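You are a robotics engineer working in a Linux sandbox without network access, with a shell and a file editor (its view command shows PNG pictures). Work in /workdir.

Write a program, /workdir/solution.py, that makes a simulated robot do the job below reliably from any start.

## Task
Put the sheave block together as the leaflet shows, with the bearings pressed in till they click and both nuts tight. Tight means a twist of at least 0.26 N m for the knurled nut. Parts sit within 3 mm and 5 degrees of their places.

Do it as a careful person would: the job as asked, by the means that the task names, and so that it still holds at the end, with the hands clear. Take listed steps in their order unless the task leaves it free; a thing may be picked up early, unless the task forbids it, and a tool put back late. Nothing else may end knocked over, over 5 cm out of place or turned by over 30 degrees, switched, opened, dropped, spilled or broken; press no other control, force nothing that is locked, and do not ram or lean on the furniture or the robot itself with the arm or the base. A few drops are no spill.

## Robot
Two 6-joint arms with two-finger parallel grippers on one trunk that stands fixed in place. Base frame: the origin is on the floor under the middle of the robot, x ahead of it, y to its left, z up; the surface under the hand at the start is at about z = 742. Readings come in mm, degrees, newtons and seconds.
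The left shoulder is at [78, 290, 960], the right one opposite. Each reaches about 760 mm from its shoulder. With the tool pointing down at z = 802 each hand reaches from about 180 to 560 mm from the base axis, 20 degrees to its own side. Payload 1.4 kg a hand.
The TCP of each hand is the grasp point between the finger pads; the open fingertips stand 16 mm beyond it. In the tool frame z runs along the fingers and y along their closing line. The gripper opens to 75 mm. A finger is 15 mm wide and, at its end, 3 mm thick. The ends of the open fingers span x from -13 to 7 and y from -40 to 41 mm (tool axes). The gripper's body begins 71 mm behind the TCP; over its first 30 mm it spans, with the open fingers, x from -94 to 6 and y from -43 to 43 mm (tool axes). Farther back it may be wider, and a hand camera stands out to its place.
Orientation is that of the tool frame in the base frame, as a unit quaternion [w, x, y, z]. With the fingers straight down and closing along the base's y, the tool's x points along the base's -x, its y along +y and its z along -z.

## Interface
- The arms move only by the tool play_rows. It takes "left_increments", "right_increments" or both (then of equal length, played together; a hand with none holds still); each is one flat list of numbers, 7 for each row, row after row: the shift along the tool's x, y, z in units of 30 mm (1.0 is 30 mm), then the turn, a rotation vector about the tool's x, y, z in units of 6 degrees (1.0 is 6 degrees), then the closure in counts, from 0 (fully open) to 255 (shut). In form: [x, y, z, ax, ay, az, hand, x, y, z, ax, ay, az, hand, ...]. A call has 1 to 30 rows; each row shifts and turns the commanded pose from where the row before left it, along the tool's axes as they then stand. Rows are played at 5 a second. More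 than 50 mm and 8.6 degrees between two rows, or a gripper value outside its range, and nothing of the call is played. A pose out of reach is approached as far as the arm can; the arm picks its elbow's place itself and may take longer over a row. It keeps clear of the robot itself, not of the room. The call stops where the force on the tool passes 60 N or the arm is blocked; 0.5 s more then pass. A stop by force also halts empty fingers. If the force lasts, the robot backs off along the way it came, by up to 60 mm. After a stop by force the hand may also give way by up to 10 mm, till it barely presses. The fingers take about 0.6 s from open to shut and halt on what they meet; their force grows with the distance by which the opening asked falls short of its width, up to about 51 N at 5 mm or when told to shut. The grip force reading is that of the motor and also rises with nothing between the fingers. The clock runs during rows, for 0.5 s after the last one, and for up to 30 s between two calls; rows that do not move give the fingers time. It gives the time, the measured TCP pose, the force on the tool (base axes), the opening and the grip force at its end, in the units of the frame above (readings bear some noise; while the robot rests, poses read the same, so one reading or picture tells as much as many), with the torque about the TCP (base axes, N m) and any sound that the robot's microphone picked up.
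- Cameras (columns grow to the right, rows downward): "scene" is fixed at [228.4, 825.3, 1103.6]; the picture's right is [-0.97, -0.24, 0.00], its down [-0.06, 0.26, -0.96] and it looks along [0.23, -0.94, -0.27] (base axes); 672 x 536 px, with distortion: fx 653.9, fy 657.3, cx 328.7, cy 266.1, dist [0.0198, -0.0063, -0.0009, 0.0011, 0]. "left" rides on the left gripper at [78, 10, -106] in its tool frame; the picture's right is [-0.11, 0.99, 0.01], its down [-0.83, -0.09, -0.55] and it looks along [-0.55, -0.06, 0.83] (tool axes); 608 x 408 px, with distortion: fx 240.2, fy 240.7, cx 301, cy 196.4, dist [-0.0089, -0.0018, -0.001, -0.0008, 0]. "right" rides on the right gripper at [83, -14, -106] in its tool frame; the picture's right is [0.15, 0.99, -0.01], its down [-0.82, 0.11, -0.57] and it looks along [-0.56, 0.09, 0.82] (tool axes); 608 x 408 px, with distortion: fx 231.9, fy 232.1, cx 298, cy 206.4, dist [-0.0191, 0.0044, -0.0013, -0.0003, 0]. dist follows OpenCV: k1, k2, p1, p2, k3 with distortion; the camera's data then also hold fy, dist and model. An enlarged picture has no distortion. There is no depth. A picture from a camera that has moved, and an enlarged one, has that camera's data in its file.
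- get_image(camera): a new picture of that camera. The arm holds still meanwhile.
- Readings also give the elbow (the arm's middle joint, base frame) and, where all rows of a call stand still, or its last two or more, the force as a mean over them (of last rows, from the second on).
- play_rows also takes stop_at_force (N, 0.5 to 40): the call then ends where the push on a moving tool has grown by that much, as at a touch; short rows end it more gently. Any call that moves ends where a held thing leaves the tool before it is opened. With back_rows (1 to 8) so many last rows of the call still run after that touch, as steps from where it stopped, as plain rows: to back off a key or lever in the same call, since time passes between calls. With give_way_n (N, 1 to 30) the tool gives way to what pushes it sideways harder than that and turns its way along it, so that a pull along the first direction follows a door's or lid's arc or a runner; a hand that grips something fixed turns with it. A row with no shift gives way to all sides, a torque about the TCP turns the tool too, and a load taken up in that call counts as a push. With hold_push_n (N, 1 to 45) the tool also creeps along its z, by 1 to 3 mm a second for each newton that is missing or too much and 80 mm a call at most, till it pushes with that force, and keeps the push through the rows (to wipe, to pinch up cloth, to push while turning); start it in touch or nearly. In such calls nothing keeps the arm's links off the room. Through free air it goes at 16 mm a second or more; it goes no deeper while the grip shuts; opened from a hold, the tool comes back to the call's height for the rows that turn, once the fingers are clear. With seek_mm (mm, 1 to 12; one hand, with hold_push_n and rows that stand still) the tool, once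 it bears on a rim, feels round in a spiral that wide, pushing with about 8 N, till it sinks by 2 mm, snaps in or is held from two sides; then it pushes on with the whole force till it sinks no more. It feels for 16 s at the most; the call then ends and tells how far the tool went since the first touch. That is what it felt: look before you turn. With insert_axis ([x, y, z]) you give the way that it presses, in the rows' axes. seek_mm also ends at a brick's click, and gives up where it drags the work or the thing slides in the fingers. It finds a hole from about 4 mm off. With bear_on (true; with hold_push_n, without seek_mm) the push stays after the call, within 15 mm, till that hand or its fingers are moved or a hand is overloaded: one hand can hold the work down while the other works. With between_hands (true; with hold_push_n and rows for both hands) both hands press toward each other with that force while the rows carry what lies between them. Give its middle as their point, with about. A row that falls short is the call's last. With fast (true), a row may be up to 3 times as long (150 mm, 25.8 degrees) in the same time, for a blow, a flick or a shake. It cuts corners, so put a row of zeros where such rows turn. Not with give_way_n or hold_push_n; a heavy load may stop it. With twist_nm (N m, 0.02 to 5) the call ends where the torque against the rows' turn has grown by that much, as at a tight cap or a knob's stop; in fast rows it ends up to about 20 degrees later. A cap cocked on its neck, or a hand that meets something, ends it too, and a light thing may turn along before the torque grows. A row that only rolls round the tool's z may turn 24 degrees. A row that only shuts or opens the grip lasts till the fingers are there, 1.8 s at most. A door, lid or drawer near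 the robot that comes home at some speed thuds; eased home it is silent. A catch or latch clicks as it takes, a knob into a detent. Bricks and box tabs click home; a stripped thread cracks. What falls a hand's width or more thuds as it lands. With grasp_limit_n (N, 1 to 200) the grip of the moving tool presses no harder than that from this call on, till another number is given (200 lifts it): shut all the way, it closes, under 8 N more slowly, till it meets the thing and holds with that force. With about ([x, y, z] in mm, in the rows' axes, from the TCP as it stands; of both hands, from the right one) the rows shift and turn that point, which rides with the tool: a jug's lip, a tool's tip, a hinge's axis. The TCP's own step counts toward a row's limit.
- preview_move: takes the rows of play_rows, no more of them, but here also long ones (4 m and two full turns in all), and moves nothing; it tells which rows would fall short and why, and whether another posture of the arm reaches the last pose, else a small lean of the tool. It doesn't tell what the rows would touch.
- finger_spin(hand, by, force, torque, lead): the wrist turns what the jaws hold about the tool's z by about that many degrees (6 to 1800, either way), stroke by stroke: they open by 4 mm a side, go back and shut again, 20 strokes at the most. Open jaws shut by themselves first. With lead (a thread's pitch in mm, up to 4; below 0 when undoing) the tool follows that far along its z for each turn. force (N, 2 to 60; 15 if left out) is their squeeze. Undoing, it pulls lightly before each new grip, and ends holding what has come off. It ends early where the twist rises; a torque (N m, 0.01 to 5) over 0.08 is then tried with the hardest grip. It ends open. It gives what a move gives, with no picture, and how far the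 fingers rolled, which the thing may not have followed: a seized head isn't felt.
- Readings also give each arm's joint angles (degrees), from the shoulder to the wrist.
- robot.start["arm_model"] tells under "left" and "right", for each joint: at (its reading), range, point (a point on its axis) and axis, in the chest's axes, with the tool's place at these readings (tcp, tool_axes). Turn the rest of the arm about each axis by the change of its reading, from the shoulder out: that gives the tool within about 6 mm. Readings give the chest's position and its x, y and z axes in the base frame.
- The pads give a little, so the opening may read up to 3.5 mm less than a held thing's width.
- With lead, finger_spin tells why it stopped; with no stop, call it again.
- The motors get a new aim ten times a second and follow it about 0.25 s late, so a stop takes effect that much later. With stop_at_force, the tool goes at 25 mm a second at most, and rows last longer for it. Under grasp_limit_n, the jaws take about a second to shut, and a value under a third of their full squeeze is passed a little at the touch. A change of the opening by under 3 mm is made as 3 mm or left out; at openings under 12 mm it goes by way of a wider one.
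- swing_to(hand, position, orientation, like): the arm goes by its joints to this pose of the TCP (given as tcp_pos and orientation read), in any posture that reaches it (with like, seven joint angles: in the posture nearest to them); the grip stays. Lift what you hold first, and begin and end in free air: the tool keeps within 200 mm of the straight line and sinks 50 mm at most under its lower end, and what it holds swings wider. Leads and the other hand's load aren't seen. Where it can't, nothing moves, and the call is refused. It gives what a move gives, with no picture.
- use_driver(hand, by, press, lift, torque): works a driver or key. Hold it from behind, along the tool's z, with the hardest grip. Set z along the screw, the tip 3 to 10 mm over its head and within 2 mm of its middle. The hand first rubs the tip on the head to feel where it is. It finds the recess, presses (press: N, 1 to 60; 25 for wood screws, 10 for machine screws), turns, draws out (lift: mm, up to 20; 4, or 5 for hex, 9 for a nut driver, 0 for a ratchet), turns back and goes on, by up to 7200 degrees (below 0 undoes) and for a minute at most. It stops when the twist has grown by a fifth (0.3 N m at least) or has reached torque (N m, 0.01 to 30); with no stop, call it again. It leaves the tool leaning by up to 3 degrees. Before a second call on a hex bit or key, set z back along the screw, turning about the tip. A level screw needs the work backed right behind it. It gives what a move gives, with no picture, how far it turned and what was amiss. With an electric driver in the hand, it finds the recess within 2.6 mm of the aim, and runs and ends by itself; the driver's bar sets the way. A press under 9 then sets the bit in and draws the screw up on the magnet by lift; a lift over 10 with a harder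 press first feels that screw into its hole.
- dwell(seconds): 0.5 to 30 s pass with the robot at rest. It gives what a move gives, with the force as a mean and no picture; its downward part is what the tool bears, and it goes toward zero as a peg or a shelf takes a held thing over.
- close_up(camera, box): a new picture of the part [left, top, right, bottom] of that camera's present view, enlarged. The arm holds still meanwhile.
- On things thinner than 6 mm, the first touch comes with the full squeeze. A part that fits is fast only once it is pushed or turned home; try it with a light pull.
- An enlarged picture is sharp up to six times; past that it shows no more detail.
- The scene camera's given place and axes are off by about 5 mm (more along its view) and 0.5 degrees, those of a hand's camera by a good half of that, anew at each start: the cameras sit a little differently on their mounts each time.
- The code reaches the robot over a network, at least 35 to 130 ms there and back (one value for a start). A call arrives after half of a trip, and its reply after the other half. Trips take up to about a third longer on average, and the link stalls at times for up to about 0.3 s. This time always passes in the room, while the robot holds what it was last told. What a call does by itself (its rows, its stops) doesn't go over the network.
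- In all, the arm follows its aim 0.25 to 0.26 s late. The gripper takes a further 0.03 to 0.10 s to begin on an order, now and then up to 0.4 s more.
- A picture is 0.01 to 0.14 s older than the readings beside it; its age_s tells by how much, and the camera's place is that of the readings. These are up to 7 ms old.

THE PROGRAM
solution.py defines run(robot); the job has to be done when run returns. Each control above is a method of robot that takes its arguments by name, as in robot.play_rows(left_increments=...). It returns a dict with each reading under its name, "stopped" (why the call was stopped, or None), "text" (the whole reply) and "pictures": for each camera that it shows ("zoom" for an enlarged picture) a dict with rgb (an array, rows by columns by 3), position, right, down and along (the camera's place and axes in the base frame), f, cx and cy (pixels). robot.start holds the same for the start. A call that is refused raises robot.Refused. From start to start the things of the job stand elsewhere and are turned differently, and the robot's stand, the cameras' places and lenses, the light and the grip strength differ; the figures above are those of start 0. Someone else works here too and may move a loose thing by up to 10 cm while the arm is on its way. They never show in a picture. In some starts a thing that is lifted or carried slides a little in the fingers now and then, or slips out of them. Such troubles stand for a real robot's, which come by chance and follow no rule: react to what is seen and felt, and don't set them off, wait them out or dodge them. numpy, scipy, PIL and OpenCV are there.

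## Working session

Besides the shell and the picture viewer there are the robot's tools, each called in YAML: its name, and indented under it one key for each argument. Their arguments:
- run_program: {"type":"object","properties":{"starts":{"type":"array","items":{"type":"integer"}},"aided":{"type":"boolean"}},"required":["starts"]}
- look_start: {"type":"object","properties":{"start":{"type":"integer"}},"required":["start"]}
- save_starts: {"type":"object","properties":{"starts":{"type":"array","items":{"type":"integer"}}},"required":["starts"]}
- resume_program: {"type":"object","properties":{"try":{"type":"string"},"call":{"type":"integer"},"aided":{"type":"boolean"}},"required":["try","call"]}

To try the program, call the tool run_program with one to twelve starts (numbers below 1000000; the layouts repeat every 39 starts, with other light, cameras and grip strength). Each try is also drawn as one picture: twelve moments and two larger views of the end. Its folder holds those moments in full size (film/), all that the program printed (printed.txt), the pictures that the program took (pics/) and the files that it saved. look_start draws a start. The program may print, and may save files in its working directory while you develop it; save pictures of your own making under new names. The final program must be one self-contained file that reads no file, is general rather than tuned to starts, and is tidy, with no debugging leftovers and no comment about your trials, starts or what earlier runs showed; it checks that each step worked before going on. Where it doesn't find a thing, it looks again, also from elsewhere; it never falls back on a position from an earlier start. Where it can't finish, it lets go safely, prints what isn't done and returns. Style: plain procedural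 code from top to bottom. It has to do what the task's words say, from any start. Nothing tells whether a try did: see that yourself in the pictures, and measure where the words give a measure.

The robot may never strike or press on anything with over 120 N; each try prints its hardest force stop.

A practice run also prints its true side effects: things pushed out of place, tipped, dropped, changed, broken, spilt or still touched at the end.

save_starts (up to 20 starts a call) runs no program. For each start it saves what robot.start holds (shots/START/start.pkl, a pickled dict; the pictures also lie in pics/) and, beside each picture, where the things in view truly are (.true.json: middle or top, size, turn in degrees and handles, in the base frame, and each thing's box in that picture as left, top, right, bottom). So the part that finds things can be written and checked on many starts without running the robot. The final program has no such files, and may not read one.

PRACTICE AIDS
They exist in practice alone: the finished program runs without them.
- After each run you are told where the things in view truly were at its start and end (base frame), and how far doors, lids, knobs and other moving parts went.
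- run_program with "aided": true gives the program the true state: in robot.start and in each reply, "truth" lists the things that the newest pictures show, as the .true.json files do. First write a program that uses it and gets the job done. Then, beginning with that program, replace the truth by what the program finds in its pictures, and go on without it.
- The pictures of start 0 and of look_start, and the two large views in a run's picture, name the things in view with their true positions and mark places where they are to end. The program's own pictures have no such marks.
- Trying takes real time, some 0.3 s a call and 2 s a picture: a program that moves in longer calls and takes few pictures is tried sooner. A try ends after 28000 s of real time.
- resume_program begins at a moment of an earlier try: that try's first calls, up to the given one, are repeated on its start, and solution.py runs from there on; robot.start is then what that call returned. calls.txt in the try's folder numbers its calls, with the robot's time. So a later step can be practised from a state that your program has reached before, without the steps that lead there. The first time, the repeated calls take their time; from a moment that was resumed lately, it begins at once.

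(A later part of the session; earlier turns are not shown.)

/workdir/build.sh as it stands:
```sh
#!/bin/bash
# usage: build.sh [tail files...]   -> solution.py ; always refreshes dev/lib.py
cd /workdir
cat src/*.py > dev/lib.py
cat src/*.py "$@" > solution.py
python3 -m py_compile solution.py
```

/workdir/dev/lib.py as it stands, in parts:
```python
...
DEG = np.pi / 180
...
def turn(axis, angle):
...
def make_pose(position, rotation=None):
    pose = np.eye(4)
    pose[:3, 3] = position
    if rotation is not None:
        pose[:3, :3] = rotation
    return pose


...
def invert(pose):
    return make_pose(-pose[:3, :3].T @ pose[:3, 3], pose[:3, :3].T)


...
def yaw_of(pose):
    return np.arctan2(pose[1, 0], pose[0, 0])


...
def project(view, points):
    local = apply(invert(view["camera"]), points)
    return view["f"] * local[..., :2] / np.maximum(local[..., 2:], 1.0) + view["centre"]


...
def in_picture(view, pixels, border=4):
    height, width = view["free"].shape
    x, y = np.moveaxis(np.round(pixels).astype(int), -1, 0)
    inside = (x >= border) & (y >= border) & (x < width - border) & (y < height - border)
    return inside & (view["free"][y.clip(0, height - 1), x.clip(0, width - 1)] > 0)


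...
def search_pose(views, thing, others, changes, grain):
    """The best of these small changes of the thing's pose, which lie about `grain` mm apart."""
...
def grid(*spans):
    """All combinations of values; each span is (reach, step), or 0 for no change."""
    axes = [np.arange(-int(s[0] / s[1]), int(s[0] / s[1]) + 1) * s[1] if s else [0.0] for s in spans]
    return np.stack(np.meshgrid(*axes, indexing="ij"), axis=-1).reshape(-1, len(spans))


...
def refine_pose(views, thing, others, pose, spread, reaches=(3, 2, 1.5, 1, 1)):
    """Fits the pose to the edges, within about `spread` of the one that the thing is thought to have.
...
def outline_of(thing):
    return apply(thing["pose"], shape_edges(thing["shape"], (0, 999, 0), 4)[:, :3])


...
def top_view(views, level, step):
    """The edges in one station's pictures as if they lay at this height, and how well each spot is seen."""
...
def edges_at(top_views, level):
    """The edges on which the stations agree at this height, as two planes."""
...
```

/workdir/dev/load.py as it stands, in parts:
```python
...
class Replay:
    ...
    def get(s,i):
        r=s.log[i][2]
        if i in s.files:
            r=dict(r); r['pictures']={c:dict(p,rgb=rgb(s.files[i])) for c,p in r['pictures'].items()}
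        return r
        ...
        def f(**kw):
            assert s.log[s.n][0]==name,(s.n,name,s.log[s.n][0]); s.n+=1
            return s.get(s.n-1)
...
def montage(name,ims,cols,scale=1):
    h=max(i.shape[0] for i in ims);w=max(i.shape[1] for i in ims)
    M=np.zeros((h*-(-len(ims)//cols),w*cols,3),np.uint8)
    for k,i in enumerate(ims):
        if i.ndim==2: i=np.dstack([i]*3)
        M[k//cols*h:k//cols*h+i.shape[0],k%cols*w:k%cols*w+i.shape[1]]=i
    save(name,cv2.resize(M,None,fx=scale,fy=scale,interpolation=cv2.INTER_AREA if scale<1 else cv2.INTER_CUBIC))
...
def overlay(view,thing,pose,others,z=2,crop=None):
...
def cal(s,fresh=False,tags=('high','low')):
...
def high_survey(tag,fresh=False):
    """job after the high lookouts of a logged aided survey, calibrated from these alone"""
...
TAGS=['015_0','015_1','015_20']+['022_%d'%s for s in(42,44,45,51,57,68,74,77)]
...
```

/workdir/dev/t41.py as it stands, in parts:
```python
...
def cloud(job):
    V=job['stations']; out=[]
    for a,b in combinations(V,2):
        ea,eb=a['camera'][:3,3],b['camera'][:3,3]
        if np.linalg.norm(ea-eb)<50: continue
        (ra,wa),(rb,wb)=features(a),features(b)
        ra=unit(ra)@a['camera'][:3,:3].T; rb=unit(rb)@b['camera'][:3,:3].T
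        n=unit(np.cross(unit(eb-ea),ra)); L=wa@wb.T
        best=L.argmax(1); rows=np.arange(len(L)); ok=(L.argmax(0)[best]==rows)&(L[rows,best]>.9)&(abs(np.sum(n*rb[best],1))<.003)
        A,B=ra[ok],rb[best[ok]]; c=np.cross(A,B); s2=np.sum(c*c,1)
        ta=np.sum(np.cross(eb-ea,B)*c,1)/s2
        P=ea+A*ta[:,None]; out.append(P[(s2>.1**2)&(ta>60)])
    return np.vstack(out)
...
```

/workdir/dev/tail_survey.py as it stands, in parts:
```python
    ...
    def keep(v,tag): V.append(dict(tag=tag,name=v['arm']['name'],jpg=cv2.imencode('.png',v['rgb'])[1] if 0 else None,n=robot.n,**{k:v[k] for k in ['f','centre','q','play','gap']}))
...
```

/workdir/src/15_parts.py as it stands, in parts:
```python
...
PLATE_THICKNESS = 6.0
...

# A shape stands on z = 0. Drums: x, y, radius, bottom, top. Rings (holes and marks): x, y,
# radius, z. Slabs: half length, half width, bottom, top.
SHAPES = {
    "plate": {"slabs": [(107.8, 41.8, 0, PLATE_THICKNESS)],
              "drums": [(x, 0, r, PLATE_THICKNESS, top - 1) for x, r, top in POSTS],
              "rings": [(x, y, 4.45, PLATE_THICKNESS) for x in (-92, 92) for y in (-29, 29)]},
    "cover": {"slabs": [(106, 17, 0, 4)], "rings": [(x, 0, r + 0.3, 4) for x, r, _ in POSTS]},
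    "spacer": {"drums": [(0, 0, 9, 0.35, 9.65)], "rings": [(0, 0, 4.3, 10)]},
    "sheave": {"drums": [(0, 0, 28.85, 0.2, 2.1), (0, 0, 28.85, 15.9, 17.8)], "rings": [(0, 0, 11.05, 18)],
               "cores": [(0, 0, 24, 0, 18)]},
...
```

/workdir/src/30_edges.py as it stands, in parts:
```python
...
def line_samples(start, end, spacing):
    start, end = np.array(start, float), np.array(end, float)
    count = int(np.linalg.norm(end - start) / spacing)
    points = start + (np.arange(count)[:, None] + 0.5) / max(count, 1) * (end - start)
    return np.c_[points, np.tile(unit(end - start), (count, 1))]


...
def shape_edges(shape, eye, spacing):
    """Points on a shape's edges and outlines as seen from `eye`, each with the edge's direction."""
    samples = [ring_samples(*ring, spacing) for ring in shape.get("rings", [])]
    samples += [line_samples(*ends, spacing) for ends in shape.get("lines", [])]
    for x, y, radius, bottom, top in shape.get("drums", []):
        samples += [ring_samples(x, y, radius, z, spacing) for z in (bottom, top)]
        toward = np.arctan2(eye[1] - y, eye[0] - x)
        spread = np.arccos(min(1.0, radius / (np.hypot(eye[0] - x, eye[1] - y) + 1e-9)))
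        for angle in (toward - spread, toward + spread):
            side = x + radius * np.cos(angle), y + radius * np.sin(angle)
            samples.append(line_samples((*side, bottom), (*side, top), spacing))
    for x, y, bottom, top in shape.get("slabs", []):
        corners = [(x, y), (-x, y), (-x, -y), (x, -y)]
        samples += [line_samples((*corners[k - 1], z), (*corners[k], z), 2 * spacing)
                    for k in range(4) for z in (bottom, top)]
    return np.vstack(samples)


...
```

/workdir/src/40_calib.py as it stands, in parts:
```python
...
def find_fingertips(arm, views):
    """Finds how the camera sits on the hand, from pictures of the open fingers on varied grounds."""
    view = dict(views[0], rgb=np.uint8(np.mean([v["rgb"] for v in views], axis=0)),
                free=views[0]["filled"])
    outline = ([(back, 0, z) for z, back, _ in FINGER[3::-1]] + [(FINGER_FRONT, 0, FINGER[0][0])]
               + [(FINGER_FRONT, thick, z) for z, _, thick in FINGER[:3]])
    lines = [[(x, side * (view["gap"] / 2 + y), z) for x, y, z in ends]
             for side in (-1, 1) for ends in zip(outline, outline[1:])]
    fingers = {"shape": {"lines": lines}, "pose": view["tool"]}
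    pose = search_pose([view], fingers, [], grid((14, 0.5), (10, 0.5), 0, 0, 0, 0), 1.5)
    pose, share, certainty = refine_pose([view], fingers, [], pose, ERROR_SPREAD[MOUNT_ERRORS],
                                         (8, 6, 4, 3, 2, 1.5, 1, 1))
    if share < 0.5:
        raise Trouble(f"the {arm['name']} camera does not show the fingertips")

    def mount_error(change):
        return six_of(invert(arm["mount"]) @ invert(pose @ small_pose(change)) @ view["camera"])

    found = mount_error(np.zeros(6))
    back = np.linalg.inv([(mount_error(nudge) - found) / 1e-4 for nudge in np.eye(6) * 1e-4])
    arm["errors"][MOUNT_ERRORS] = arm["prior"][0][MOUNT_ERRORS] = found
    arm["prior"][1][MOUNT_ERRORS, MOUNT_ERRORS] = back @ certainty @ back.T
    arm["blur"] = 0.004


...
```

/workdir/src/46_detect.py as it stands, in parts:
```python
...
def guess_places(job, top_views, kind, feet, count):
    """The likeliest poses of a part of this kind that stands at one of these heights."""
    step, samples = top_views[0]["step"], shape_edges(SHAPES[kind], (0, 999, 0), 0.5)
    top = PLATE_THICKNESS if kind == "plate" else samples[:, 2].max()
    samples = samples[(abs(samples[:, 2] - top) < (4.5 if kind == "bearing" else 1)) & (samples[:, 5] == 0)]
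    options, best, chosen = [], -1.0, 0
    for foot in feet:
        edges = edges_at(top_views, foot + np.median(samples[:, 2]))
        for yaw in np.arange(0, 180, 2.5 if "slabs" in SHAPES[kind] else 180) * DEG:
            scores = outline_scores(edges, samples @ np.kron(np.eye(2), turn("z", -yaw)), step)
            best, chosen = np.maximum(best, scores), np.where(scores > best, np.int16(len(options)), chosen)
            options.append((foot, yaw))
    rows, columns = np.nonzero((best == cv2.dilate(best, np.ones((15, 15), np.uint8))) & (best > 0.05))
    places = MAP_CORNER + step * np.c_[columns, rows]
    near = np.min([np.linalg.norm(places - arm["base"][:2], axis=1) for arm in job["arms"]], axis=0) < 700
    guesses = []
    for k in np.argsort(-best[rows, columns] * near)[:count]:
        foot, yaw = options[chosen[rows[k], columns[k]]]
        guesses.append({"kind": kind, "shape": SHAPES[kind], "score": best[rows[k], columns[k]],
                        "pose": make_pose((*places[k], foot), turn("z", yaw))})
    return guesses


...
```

View /workdir/v/a.png

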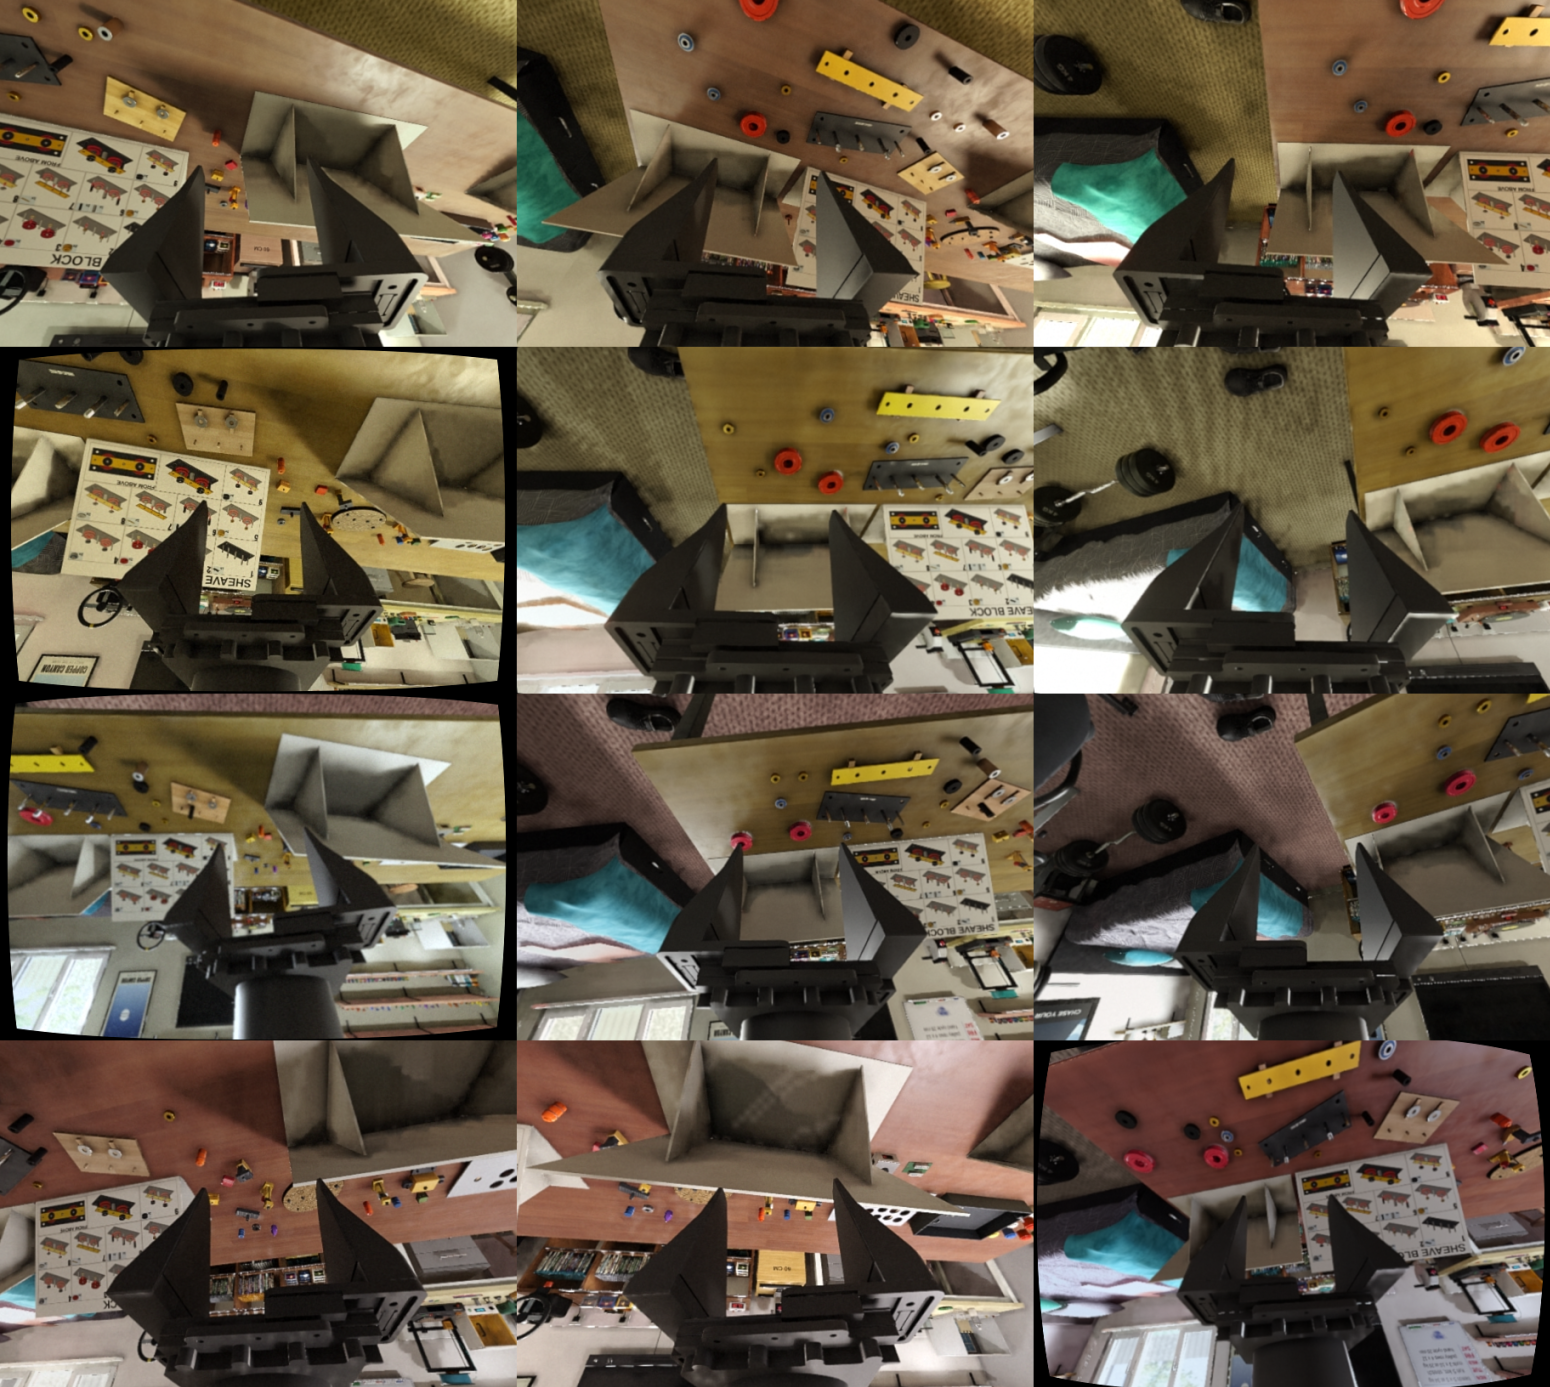

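```bash
cd /workdir && cat > dev/t43.py <<'E'
from load import *
exec(open('dev/t41.py').read().split('ims=[]')[0])
job=high_survey('015_0'); tab=[t for t in job['truth'] if t['kind']=='plate'][0]['pose'][2,3]
P=cloud(job); P=P[(P[:,2]>742+20)&(P[:,2]<1100)&(P[:,0]>600)]
k=np.ones(len(P),bool)
for th in (30,15,8,4,3):
    c=P[k].mean(0); n=np.linalg.svd(P[k]-c,full_matrices=False)[2][2]; k=abs((P-c)@n)<th
print(c,n,np.arcsin(abs(n[2]))/DEG,np.arctan(n[1]/n[0])/DEG,k.mean(),tab)
tv=[top_view([v],757,2.0) for v in job['stations']]; tv2=[top_view([v],tab+263,2.0) for v in job['stations']]
ims=[]
for t,l in((tv,tab+3),(tv2,tab+263)):
    e=edges_at(t,l); m=np.hypot(*e); ims.append(np.uint8(np.clip(m*400,0,255)).T[::-1,::-1])
montage('a',ims,1,1.5)
E
python3 dev/t43.py; grep -rhi "stand\|leaflet" runs/00[1-9]_start0/*.txt | cut -c1-400 | head -5
```

```text
[687.88  87.81 856.71] [ 0.14 -0.1  -0.99] 80.26756107036242 -34.865395955117265 0.05616824826878687 742.0
```

View /workdir/v/a.png

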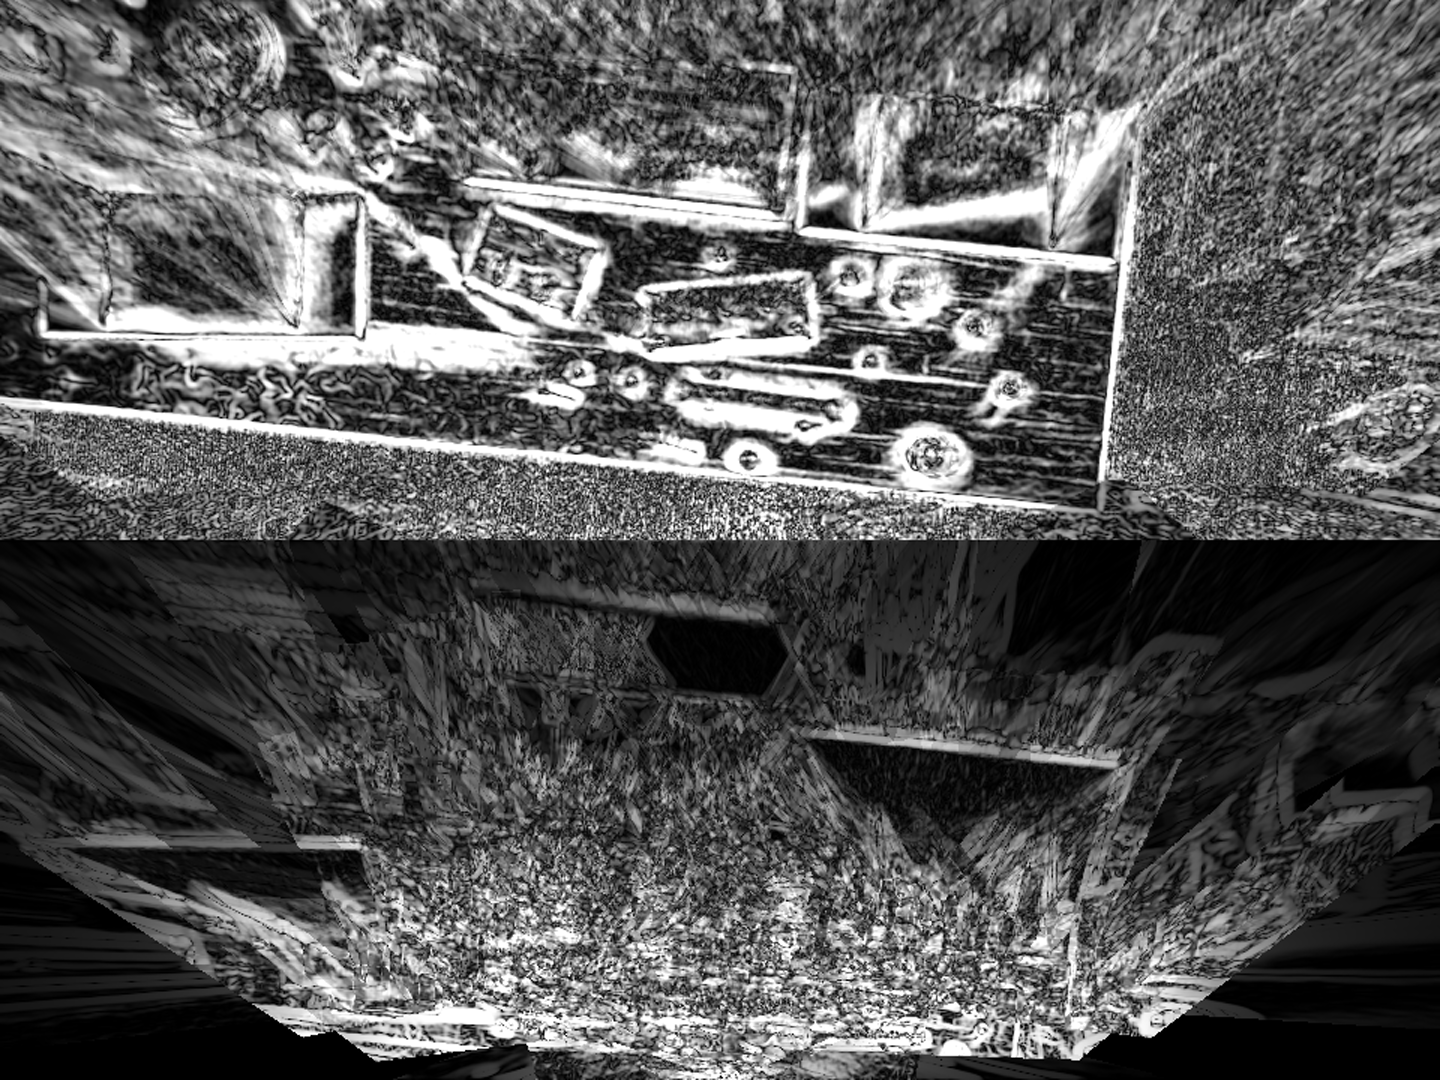

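```bash
cd /workdir && cat >> dev/load.py <<'E'
def rgb_top(views,level,step=2.0,corner=(200,-600),size=(560,1400)):
    size=tuple(int(s/step) for s in size); S=[]
    for view in views:
        lens=np.array([[view["f"],0,view["centre"][0]],[0,view["f"],view["centre"][1]],[0,0,1]])
        warp=lens@invert(view["camera"])[:3]@np.array([[step,0,corner[0]],[0,step,corner[1]],[0,0,level],[0,0,1]])
        im,fr=(cv2.warpPerspective(i,warp,size,flags=cv2.INTER_LINEAR|cv2.WARP_INVERSE_MAP) for i in (view["rgb"],view["free"]))
        r,c=np.ogrid[:size[1],:size[0]]; fr=fr*(warp[2,0]*c+warp[2,1]*r+warp[2,2]>0)
        S.append(np.where(fr[...,None]>0,im.astype(np.float32),np.nan))
    import warnings; warnings.simplefilter('ignore')
    return np.ascontiguousarray(np.uint8(np.nan_to_num(np.nanmedian(S,0))).transpose(1,0,2)[::-1,::-1])
E
cat > dev/t44.py <<'E'
from load import *
ims=[]
for tag in TAGS+['008_10']:
    if tag[:3]=='008': job,V=cal(int(tag[4:])); job['views']=[v for v in V if v['tag']=='tile']
    else: job=high_survey(tag)
    ims.append(rgb_top(job['views'],748,2.2))
montage('a',ims,3)
E
python3 dev/t44.py
```

```text
(no output)
```

View /workdir/v/a.png

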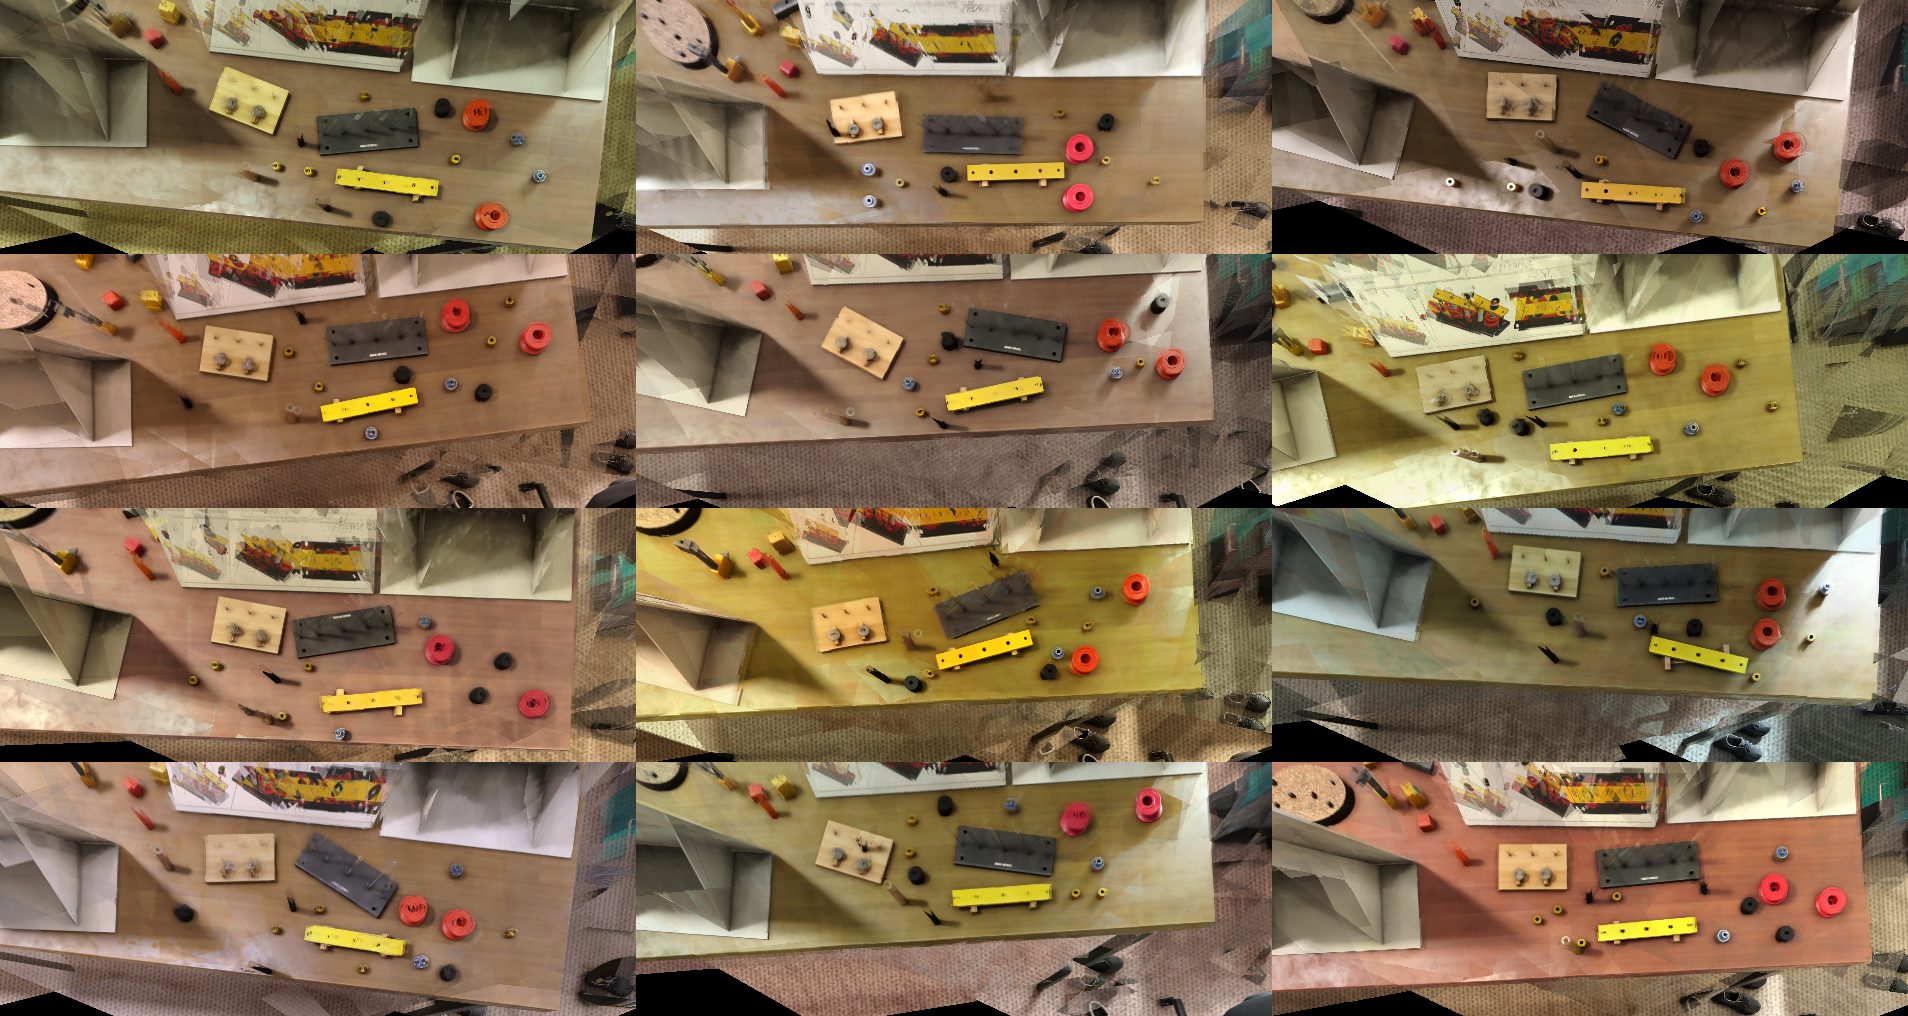

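```bash
cd /workdir && cat > dev/t45.py <<'E'
from load import *
def stand(top=-47,h=263,sy=126,sx=-88,k=.75,d=96.5):
    L=[((-d,-210,3),(-d,210,3)),((d,-210,3),(d,210,3)),((top,-210,h),(top,210,h))]
    for s in(-1,1): L+=[((-d,s*210,3),(d,s*210,3)),((d,s*210,3),(top,s*210,h)),((sx,s*sy,3),(d+k*(top-d),s*sy,k*h))]
    return {'lines':L}
job=high_survey('015_0'); ims=[]
for (x,y,yaw),ks in (((658,-319,-6),(12,10)),((529,688,0),(5,)),((712,123,174),(3,))):
    t={'shape':stand(),'pose':make_pose((x,y,742),turn('z',yaw*DEG))}
    vs=[v for v in job['stations'] if in_picture(v,project(v,outline_of(t))).mean()>.3]
    p=search_pose(vs,t,[],grid((20,4),(20,4),0,0,0,(.1,.02)),4)
    p,sh,_=refine_pose(vs,t,[],p,[50,50,5,1e-4,1e-4,.2]); print(len(vs),p[:3,3],yaw_of(p)/DEG,sh)
    ims+=[overlay(job['stations'][k],t,p,[],1.5) for k in ks]
montage('a',ims,2)
E
python3 dev/t45.py
```

```text
11 [ 649.59 -325.96  749.05] -5.616147800486097 0.5478897249467753
7 [530.81 685.28 744.19] -1.7048416512718823 0.5179103578181533
13 [712.63 117.04 749.4 ] 173.60290906733786 0.49199301284783825
```

View /workdir/v/a.png

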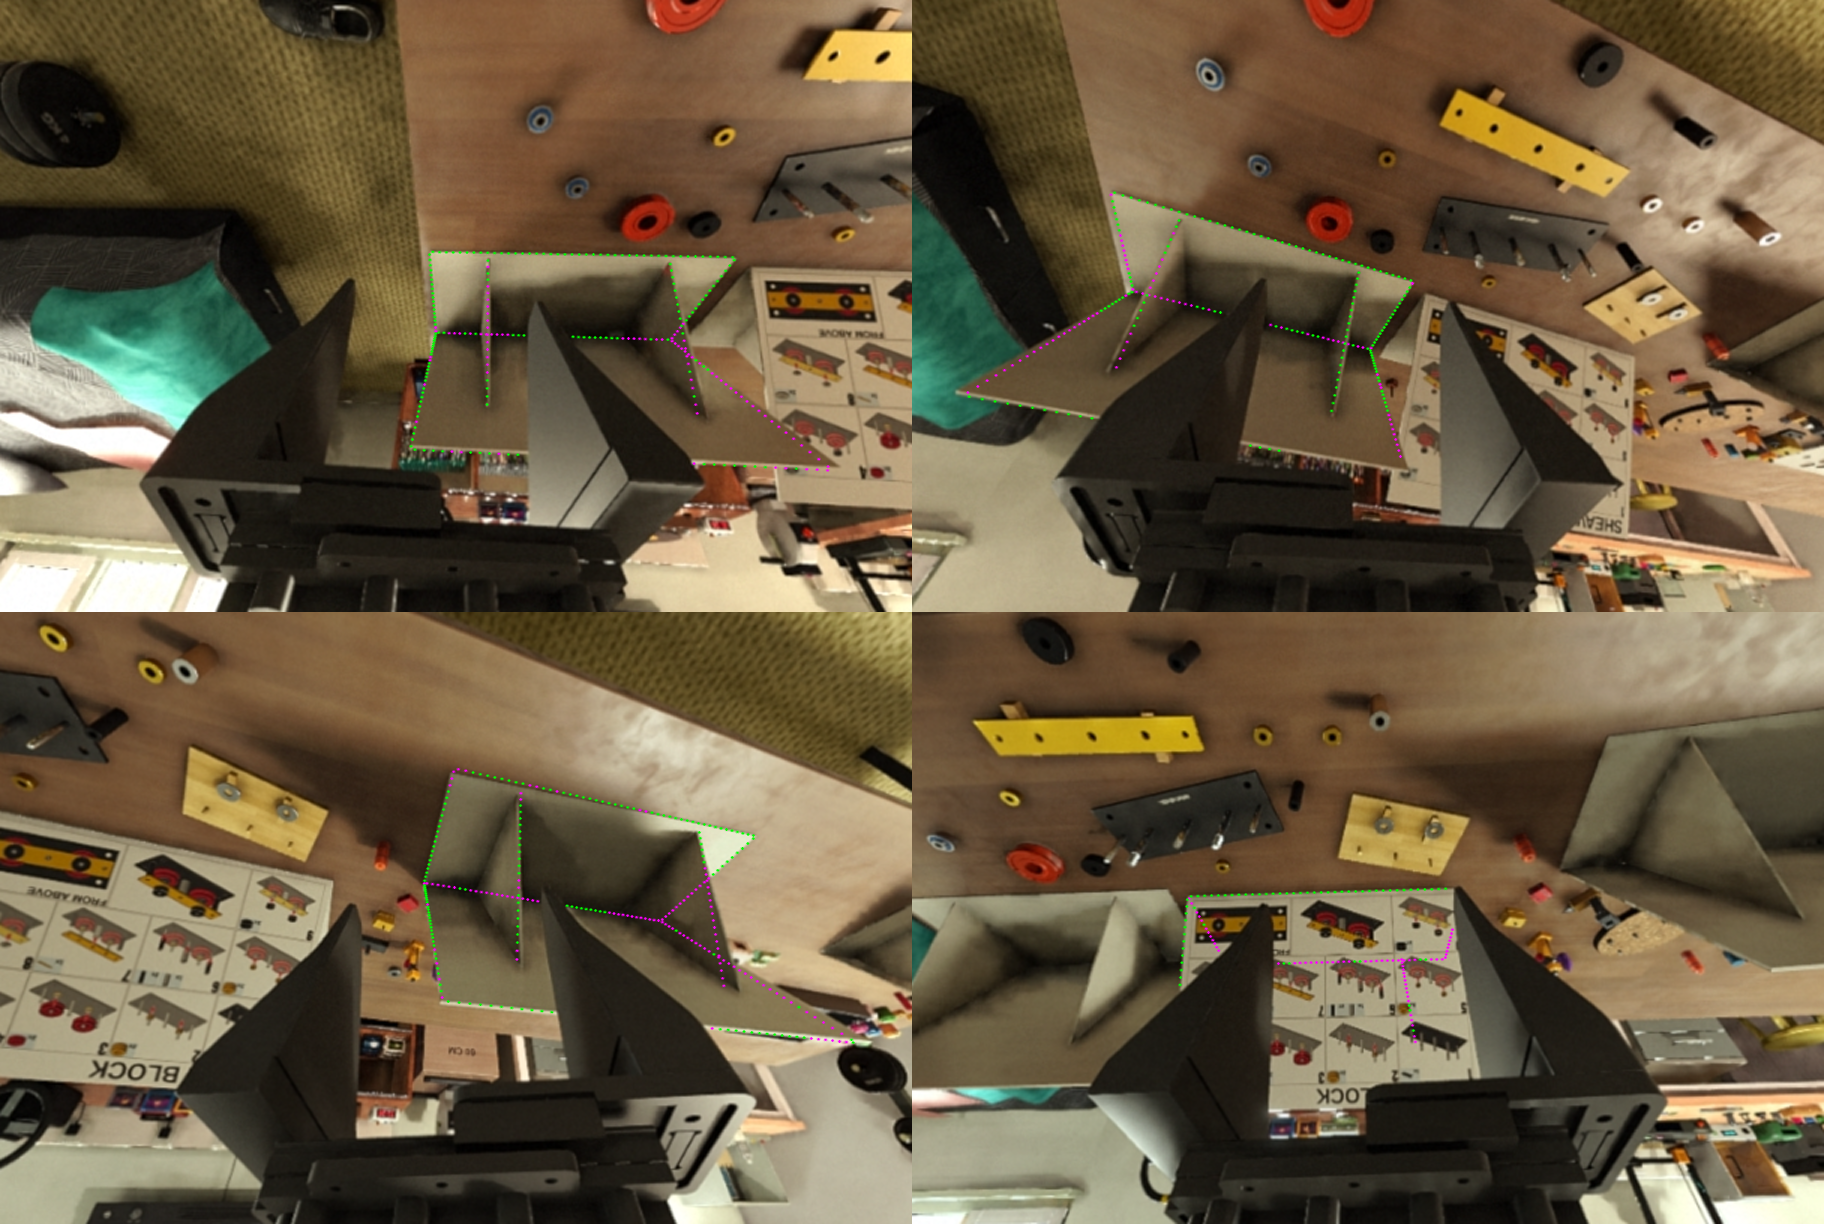

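```bash
cd /workdir && python3 - <<'E'
import re
p='src/15_parts.py'; s=open(p).read()
s=s.replace('''# A shape stands on z = 0. Drums: x, y, radius, bottom, top. Rings (holes and marks): x, y,
# radius, z. Slabs: half length, half width, bottom, top.
SHAPES = {
''','''# A shape stands on z = 0. Drums: x, y, radius, bottom, top. Rings (holes and marks): x, y,
# radius, z. Slabs: half length, half width, bottom, top. Lines: their corners.
SHAPES = {
    "leaflet": {"lines": [[(0, -210, 3), (0, 210, 3), (148, 210, 262), (148, -210, 262), (0, -210, 3)]]},
    "stand": {"lines": [[(0, -210, 3), (0, 210, 3), (190, 210, 3), (42, 210, 262), (42, -210, 262),
                         (190, -210, 3), (0, -210, 3)],
                        [(8, -126, 3), (72, -126, 208)], [(8, 126, 3), (72, 126, 208)]]},
    "board": {"slabs": [(75, 50, 0, 8)]},
''')
open(p,'w').write(s)
p='src/30_edges.py'; s=open(p).read()
s=s.replace('''    samples += [line_samples(*ends, spacing) for ends in shape.get("lines", [])]
''','''    for corners in shape.get("lines", []):
        samples += [line_samples(*ends, spacing) for ends in zip(corners, corners[1:])]
''')
open(p,'w').write(s)
p='src/40_calib.py'; s=open(p).read()
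s=s.replace('''    lines = [[(x, side * (view["gap"] / 2 + y), z) for x, y, z in ends]
             for side in (-1, 1) for ends in zip(outline, outline[1:])]
''','''    lines = [[(x, side * (view["gap"] / 2 + y), z) for x, y, z in outline] for side in (-1, 1)]
''')
open(p,'w').write(s)
p='src/46_detect.py'; s=open(p).read()
s=s.replace('''    top = PLATE_THICKNESS if kind == "plate" else samples[:, 2].max()
''','''    top = {"plate": PLATE_THICKNESS, "leaflet": 3, "stand": 3}.get(kind, samples[:, 2].max())
''').replace('''        for yaw in np.arange(0, 180, 2.5 if "slabs" in SHAPES[kind] else 180) * DEG:
''','''        for yaw in yaws * DEG:
''').replace('''    options, best, chosen = [], -1.0, 0
''','''    yaws = np.arange(0, 180, 2.5 if "slabs" in SHAPES[kind] else 180)
    if "lines" in SHAPES[kind]:
        yaws = np.arange(-40, 41)
    options, best, chosen = [], -1.0, 0
''')
open(p,'w').write(s)
E
./build.sh; cat >> dev/load.py <<'E'
def any_survey(tag):
    if tag[:3]!='008': return high_survey(tag)
    job,V=cal(int(tag[4:])); job['truth']=job['things']; job['things']=[]; job['stations']=[]; job['views']=[]
    for v in V:
        if v['tag']=='high': v['station']=len(job['stations']); job['stations'].append(v)
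        if v['tag']=='tile': v['station']=len(job['stations'])-1; job['views'].append(v)
    return job
ALL=TAGS+['008_4','008_3','008_29','008_10']
E
cat > dev/t46.py <<'E'
from load import *
import time
from multiprocessing import Pool
def one(tag):
    job=any_survey(tag); t0=time.time(); tab=[t for t in job['truth'] if t['kind']=='plate'][0]['pose'][2,3]
    tv=[top_view([v],tab+3,4.0) for v in job['stations']]; out=[]
    for kind in('leaflet','stand'):
        for g in guess_places(job,tv,kind,[tab],10):
            vs=job['stations']
            g['pose']=search_pose(vs,g,[],grid((8,4),(200,5),0,0,0,(.02,.02)),5)
            g['pose'],g['share'],_=refine_pose(vs,g,[],g['pose'],[50,50,3,1e-4,1e-4,.2]); out.append(g)
    out.sort(key=lambda g:-g['share']); keep=[]
    for g in out:
        if all(np.linalg.norm((g['pose']-k['pose'])[:2,3])>20 or k['kind']!=g['kind'] for k in keep): keep.append(g)
    return tag+' '+' '.join('%s%.2f(%d,%d,%d)'%(g['kind'][0],g['share'],*g['pose'][:2,3],yaw_of(g['pose'])/DEG) for g in keep[:6])+' %.0f'%(time.time()-t0)
cv2.setNumThreads(1)
for l in Pool(4).imap(one,ALL): print(l,flush=True)
E
nproc; OMP_NUM_THREADS=1 python3 dev/t46.py
```

```text
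2
015_0 l0.89(614,127,-6) s0.75(554,-316,-5) s0.74(437,686,0) l0.64(564,-289,-5) l0.45(327,688,-5) s0.42(615,101,-6) 18
015_1 l0.89(601,193,0) s0.75(345,733,0) s0.74(600,-246,0) l0.65(601,-227,0) l0.62(598,87,0) s0.38(603,107,0) 18
015_20 l0.79(606,178,-6) s0.69(416,731,-14) s0.66(561,-255,-6) l0.62(562,-241,-6) l0.60(592,70,-6) l0.57(571,-132,-6) 18
022_42 l0.85(640,201,7) s0.75(690,-243,7) s0.74(332,720,0) l0.68(690,-214,7) l0.53(648,90,5) l0.41(332,709,0) 18
022_44 l0.85(691,200,1) s0.78(445,766,-12) s0.74(711,-237,2) l0.63(693,93,1) s0.43(700,113,1) l0.41(356,322,2) 20
022_45 l0.88(547,321,6) l0.69(601,-96,6) s0.65(603,-111,6) s0.59(271,866,10) l0.54(565,218,6) l0.46(596,-4,6) 19
022_51 l0.85(574,188,-2) s0.78(560,-247,-2) s0.68(384,754,-12) l0.65(560,-232,-1) l0.64(569,81,-2) l0.55(564,-120,-1) 19
022_57 l0.83(667,220,6) s0.74(686,-217,2) s0.72(380,800,-13) l0.57(690,-192,3) s0.41(670,219,6) l0.39(330,287,2) 20
022_68 l0.86(696,116,-3) s0.72(677,-328,-3) s0.69(513,695,-12) s0.47(702,91,-3) l0.42(513,694,-12) s0.39(698,10,-2) 18
022_74 l0.88(620,196,-5) s0.74(390,753,-2) s0.73(563,-244,-6) l0.65(572,-220,-6) l0.46(569,-240,-6) l0.40(332,588,-6) 18
022_77 s0.72(722,-240,3) s0.69(385,724,-4) s0.44(700,108,3) l0.41(349,473,3) l0.39(357,344,3) l0.38(376,47,3) 18
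008_4 l0.84(542,-230,0) s0.72(326,457,0) l0.71(551,-651,0) s0.65(552,-666,0) s0.35(547,-315,0) l0.34(525,471,0) 18
008_3 l0.81(639,201,7) s0.75(691,-245,7) s0.72(332,721,0) l0.51(674,-102,5) s0.42(644,172,6) l0.38(320,55,7) 14
008_29 l0.88(697,116,-3) s0.74(677,-330,-2) s0.73(513,695,-12) s0.49(698,90,-3) l0.39(391,513,-2) l0.39(392,540,-2) 12
008_10 l0.90(619,163,0) s0.79(638,-283,2) s0.78(340,684,2) l0.59(633,-259,3) s0.43(621,141,0) l0.43(262,664,2) 13
```

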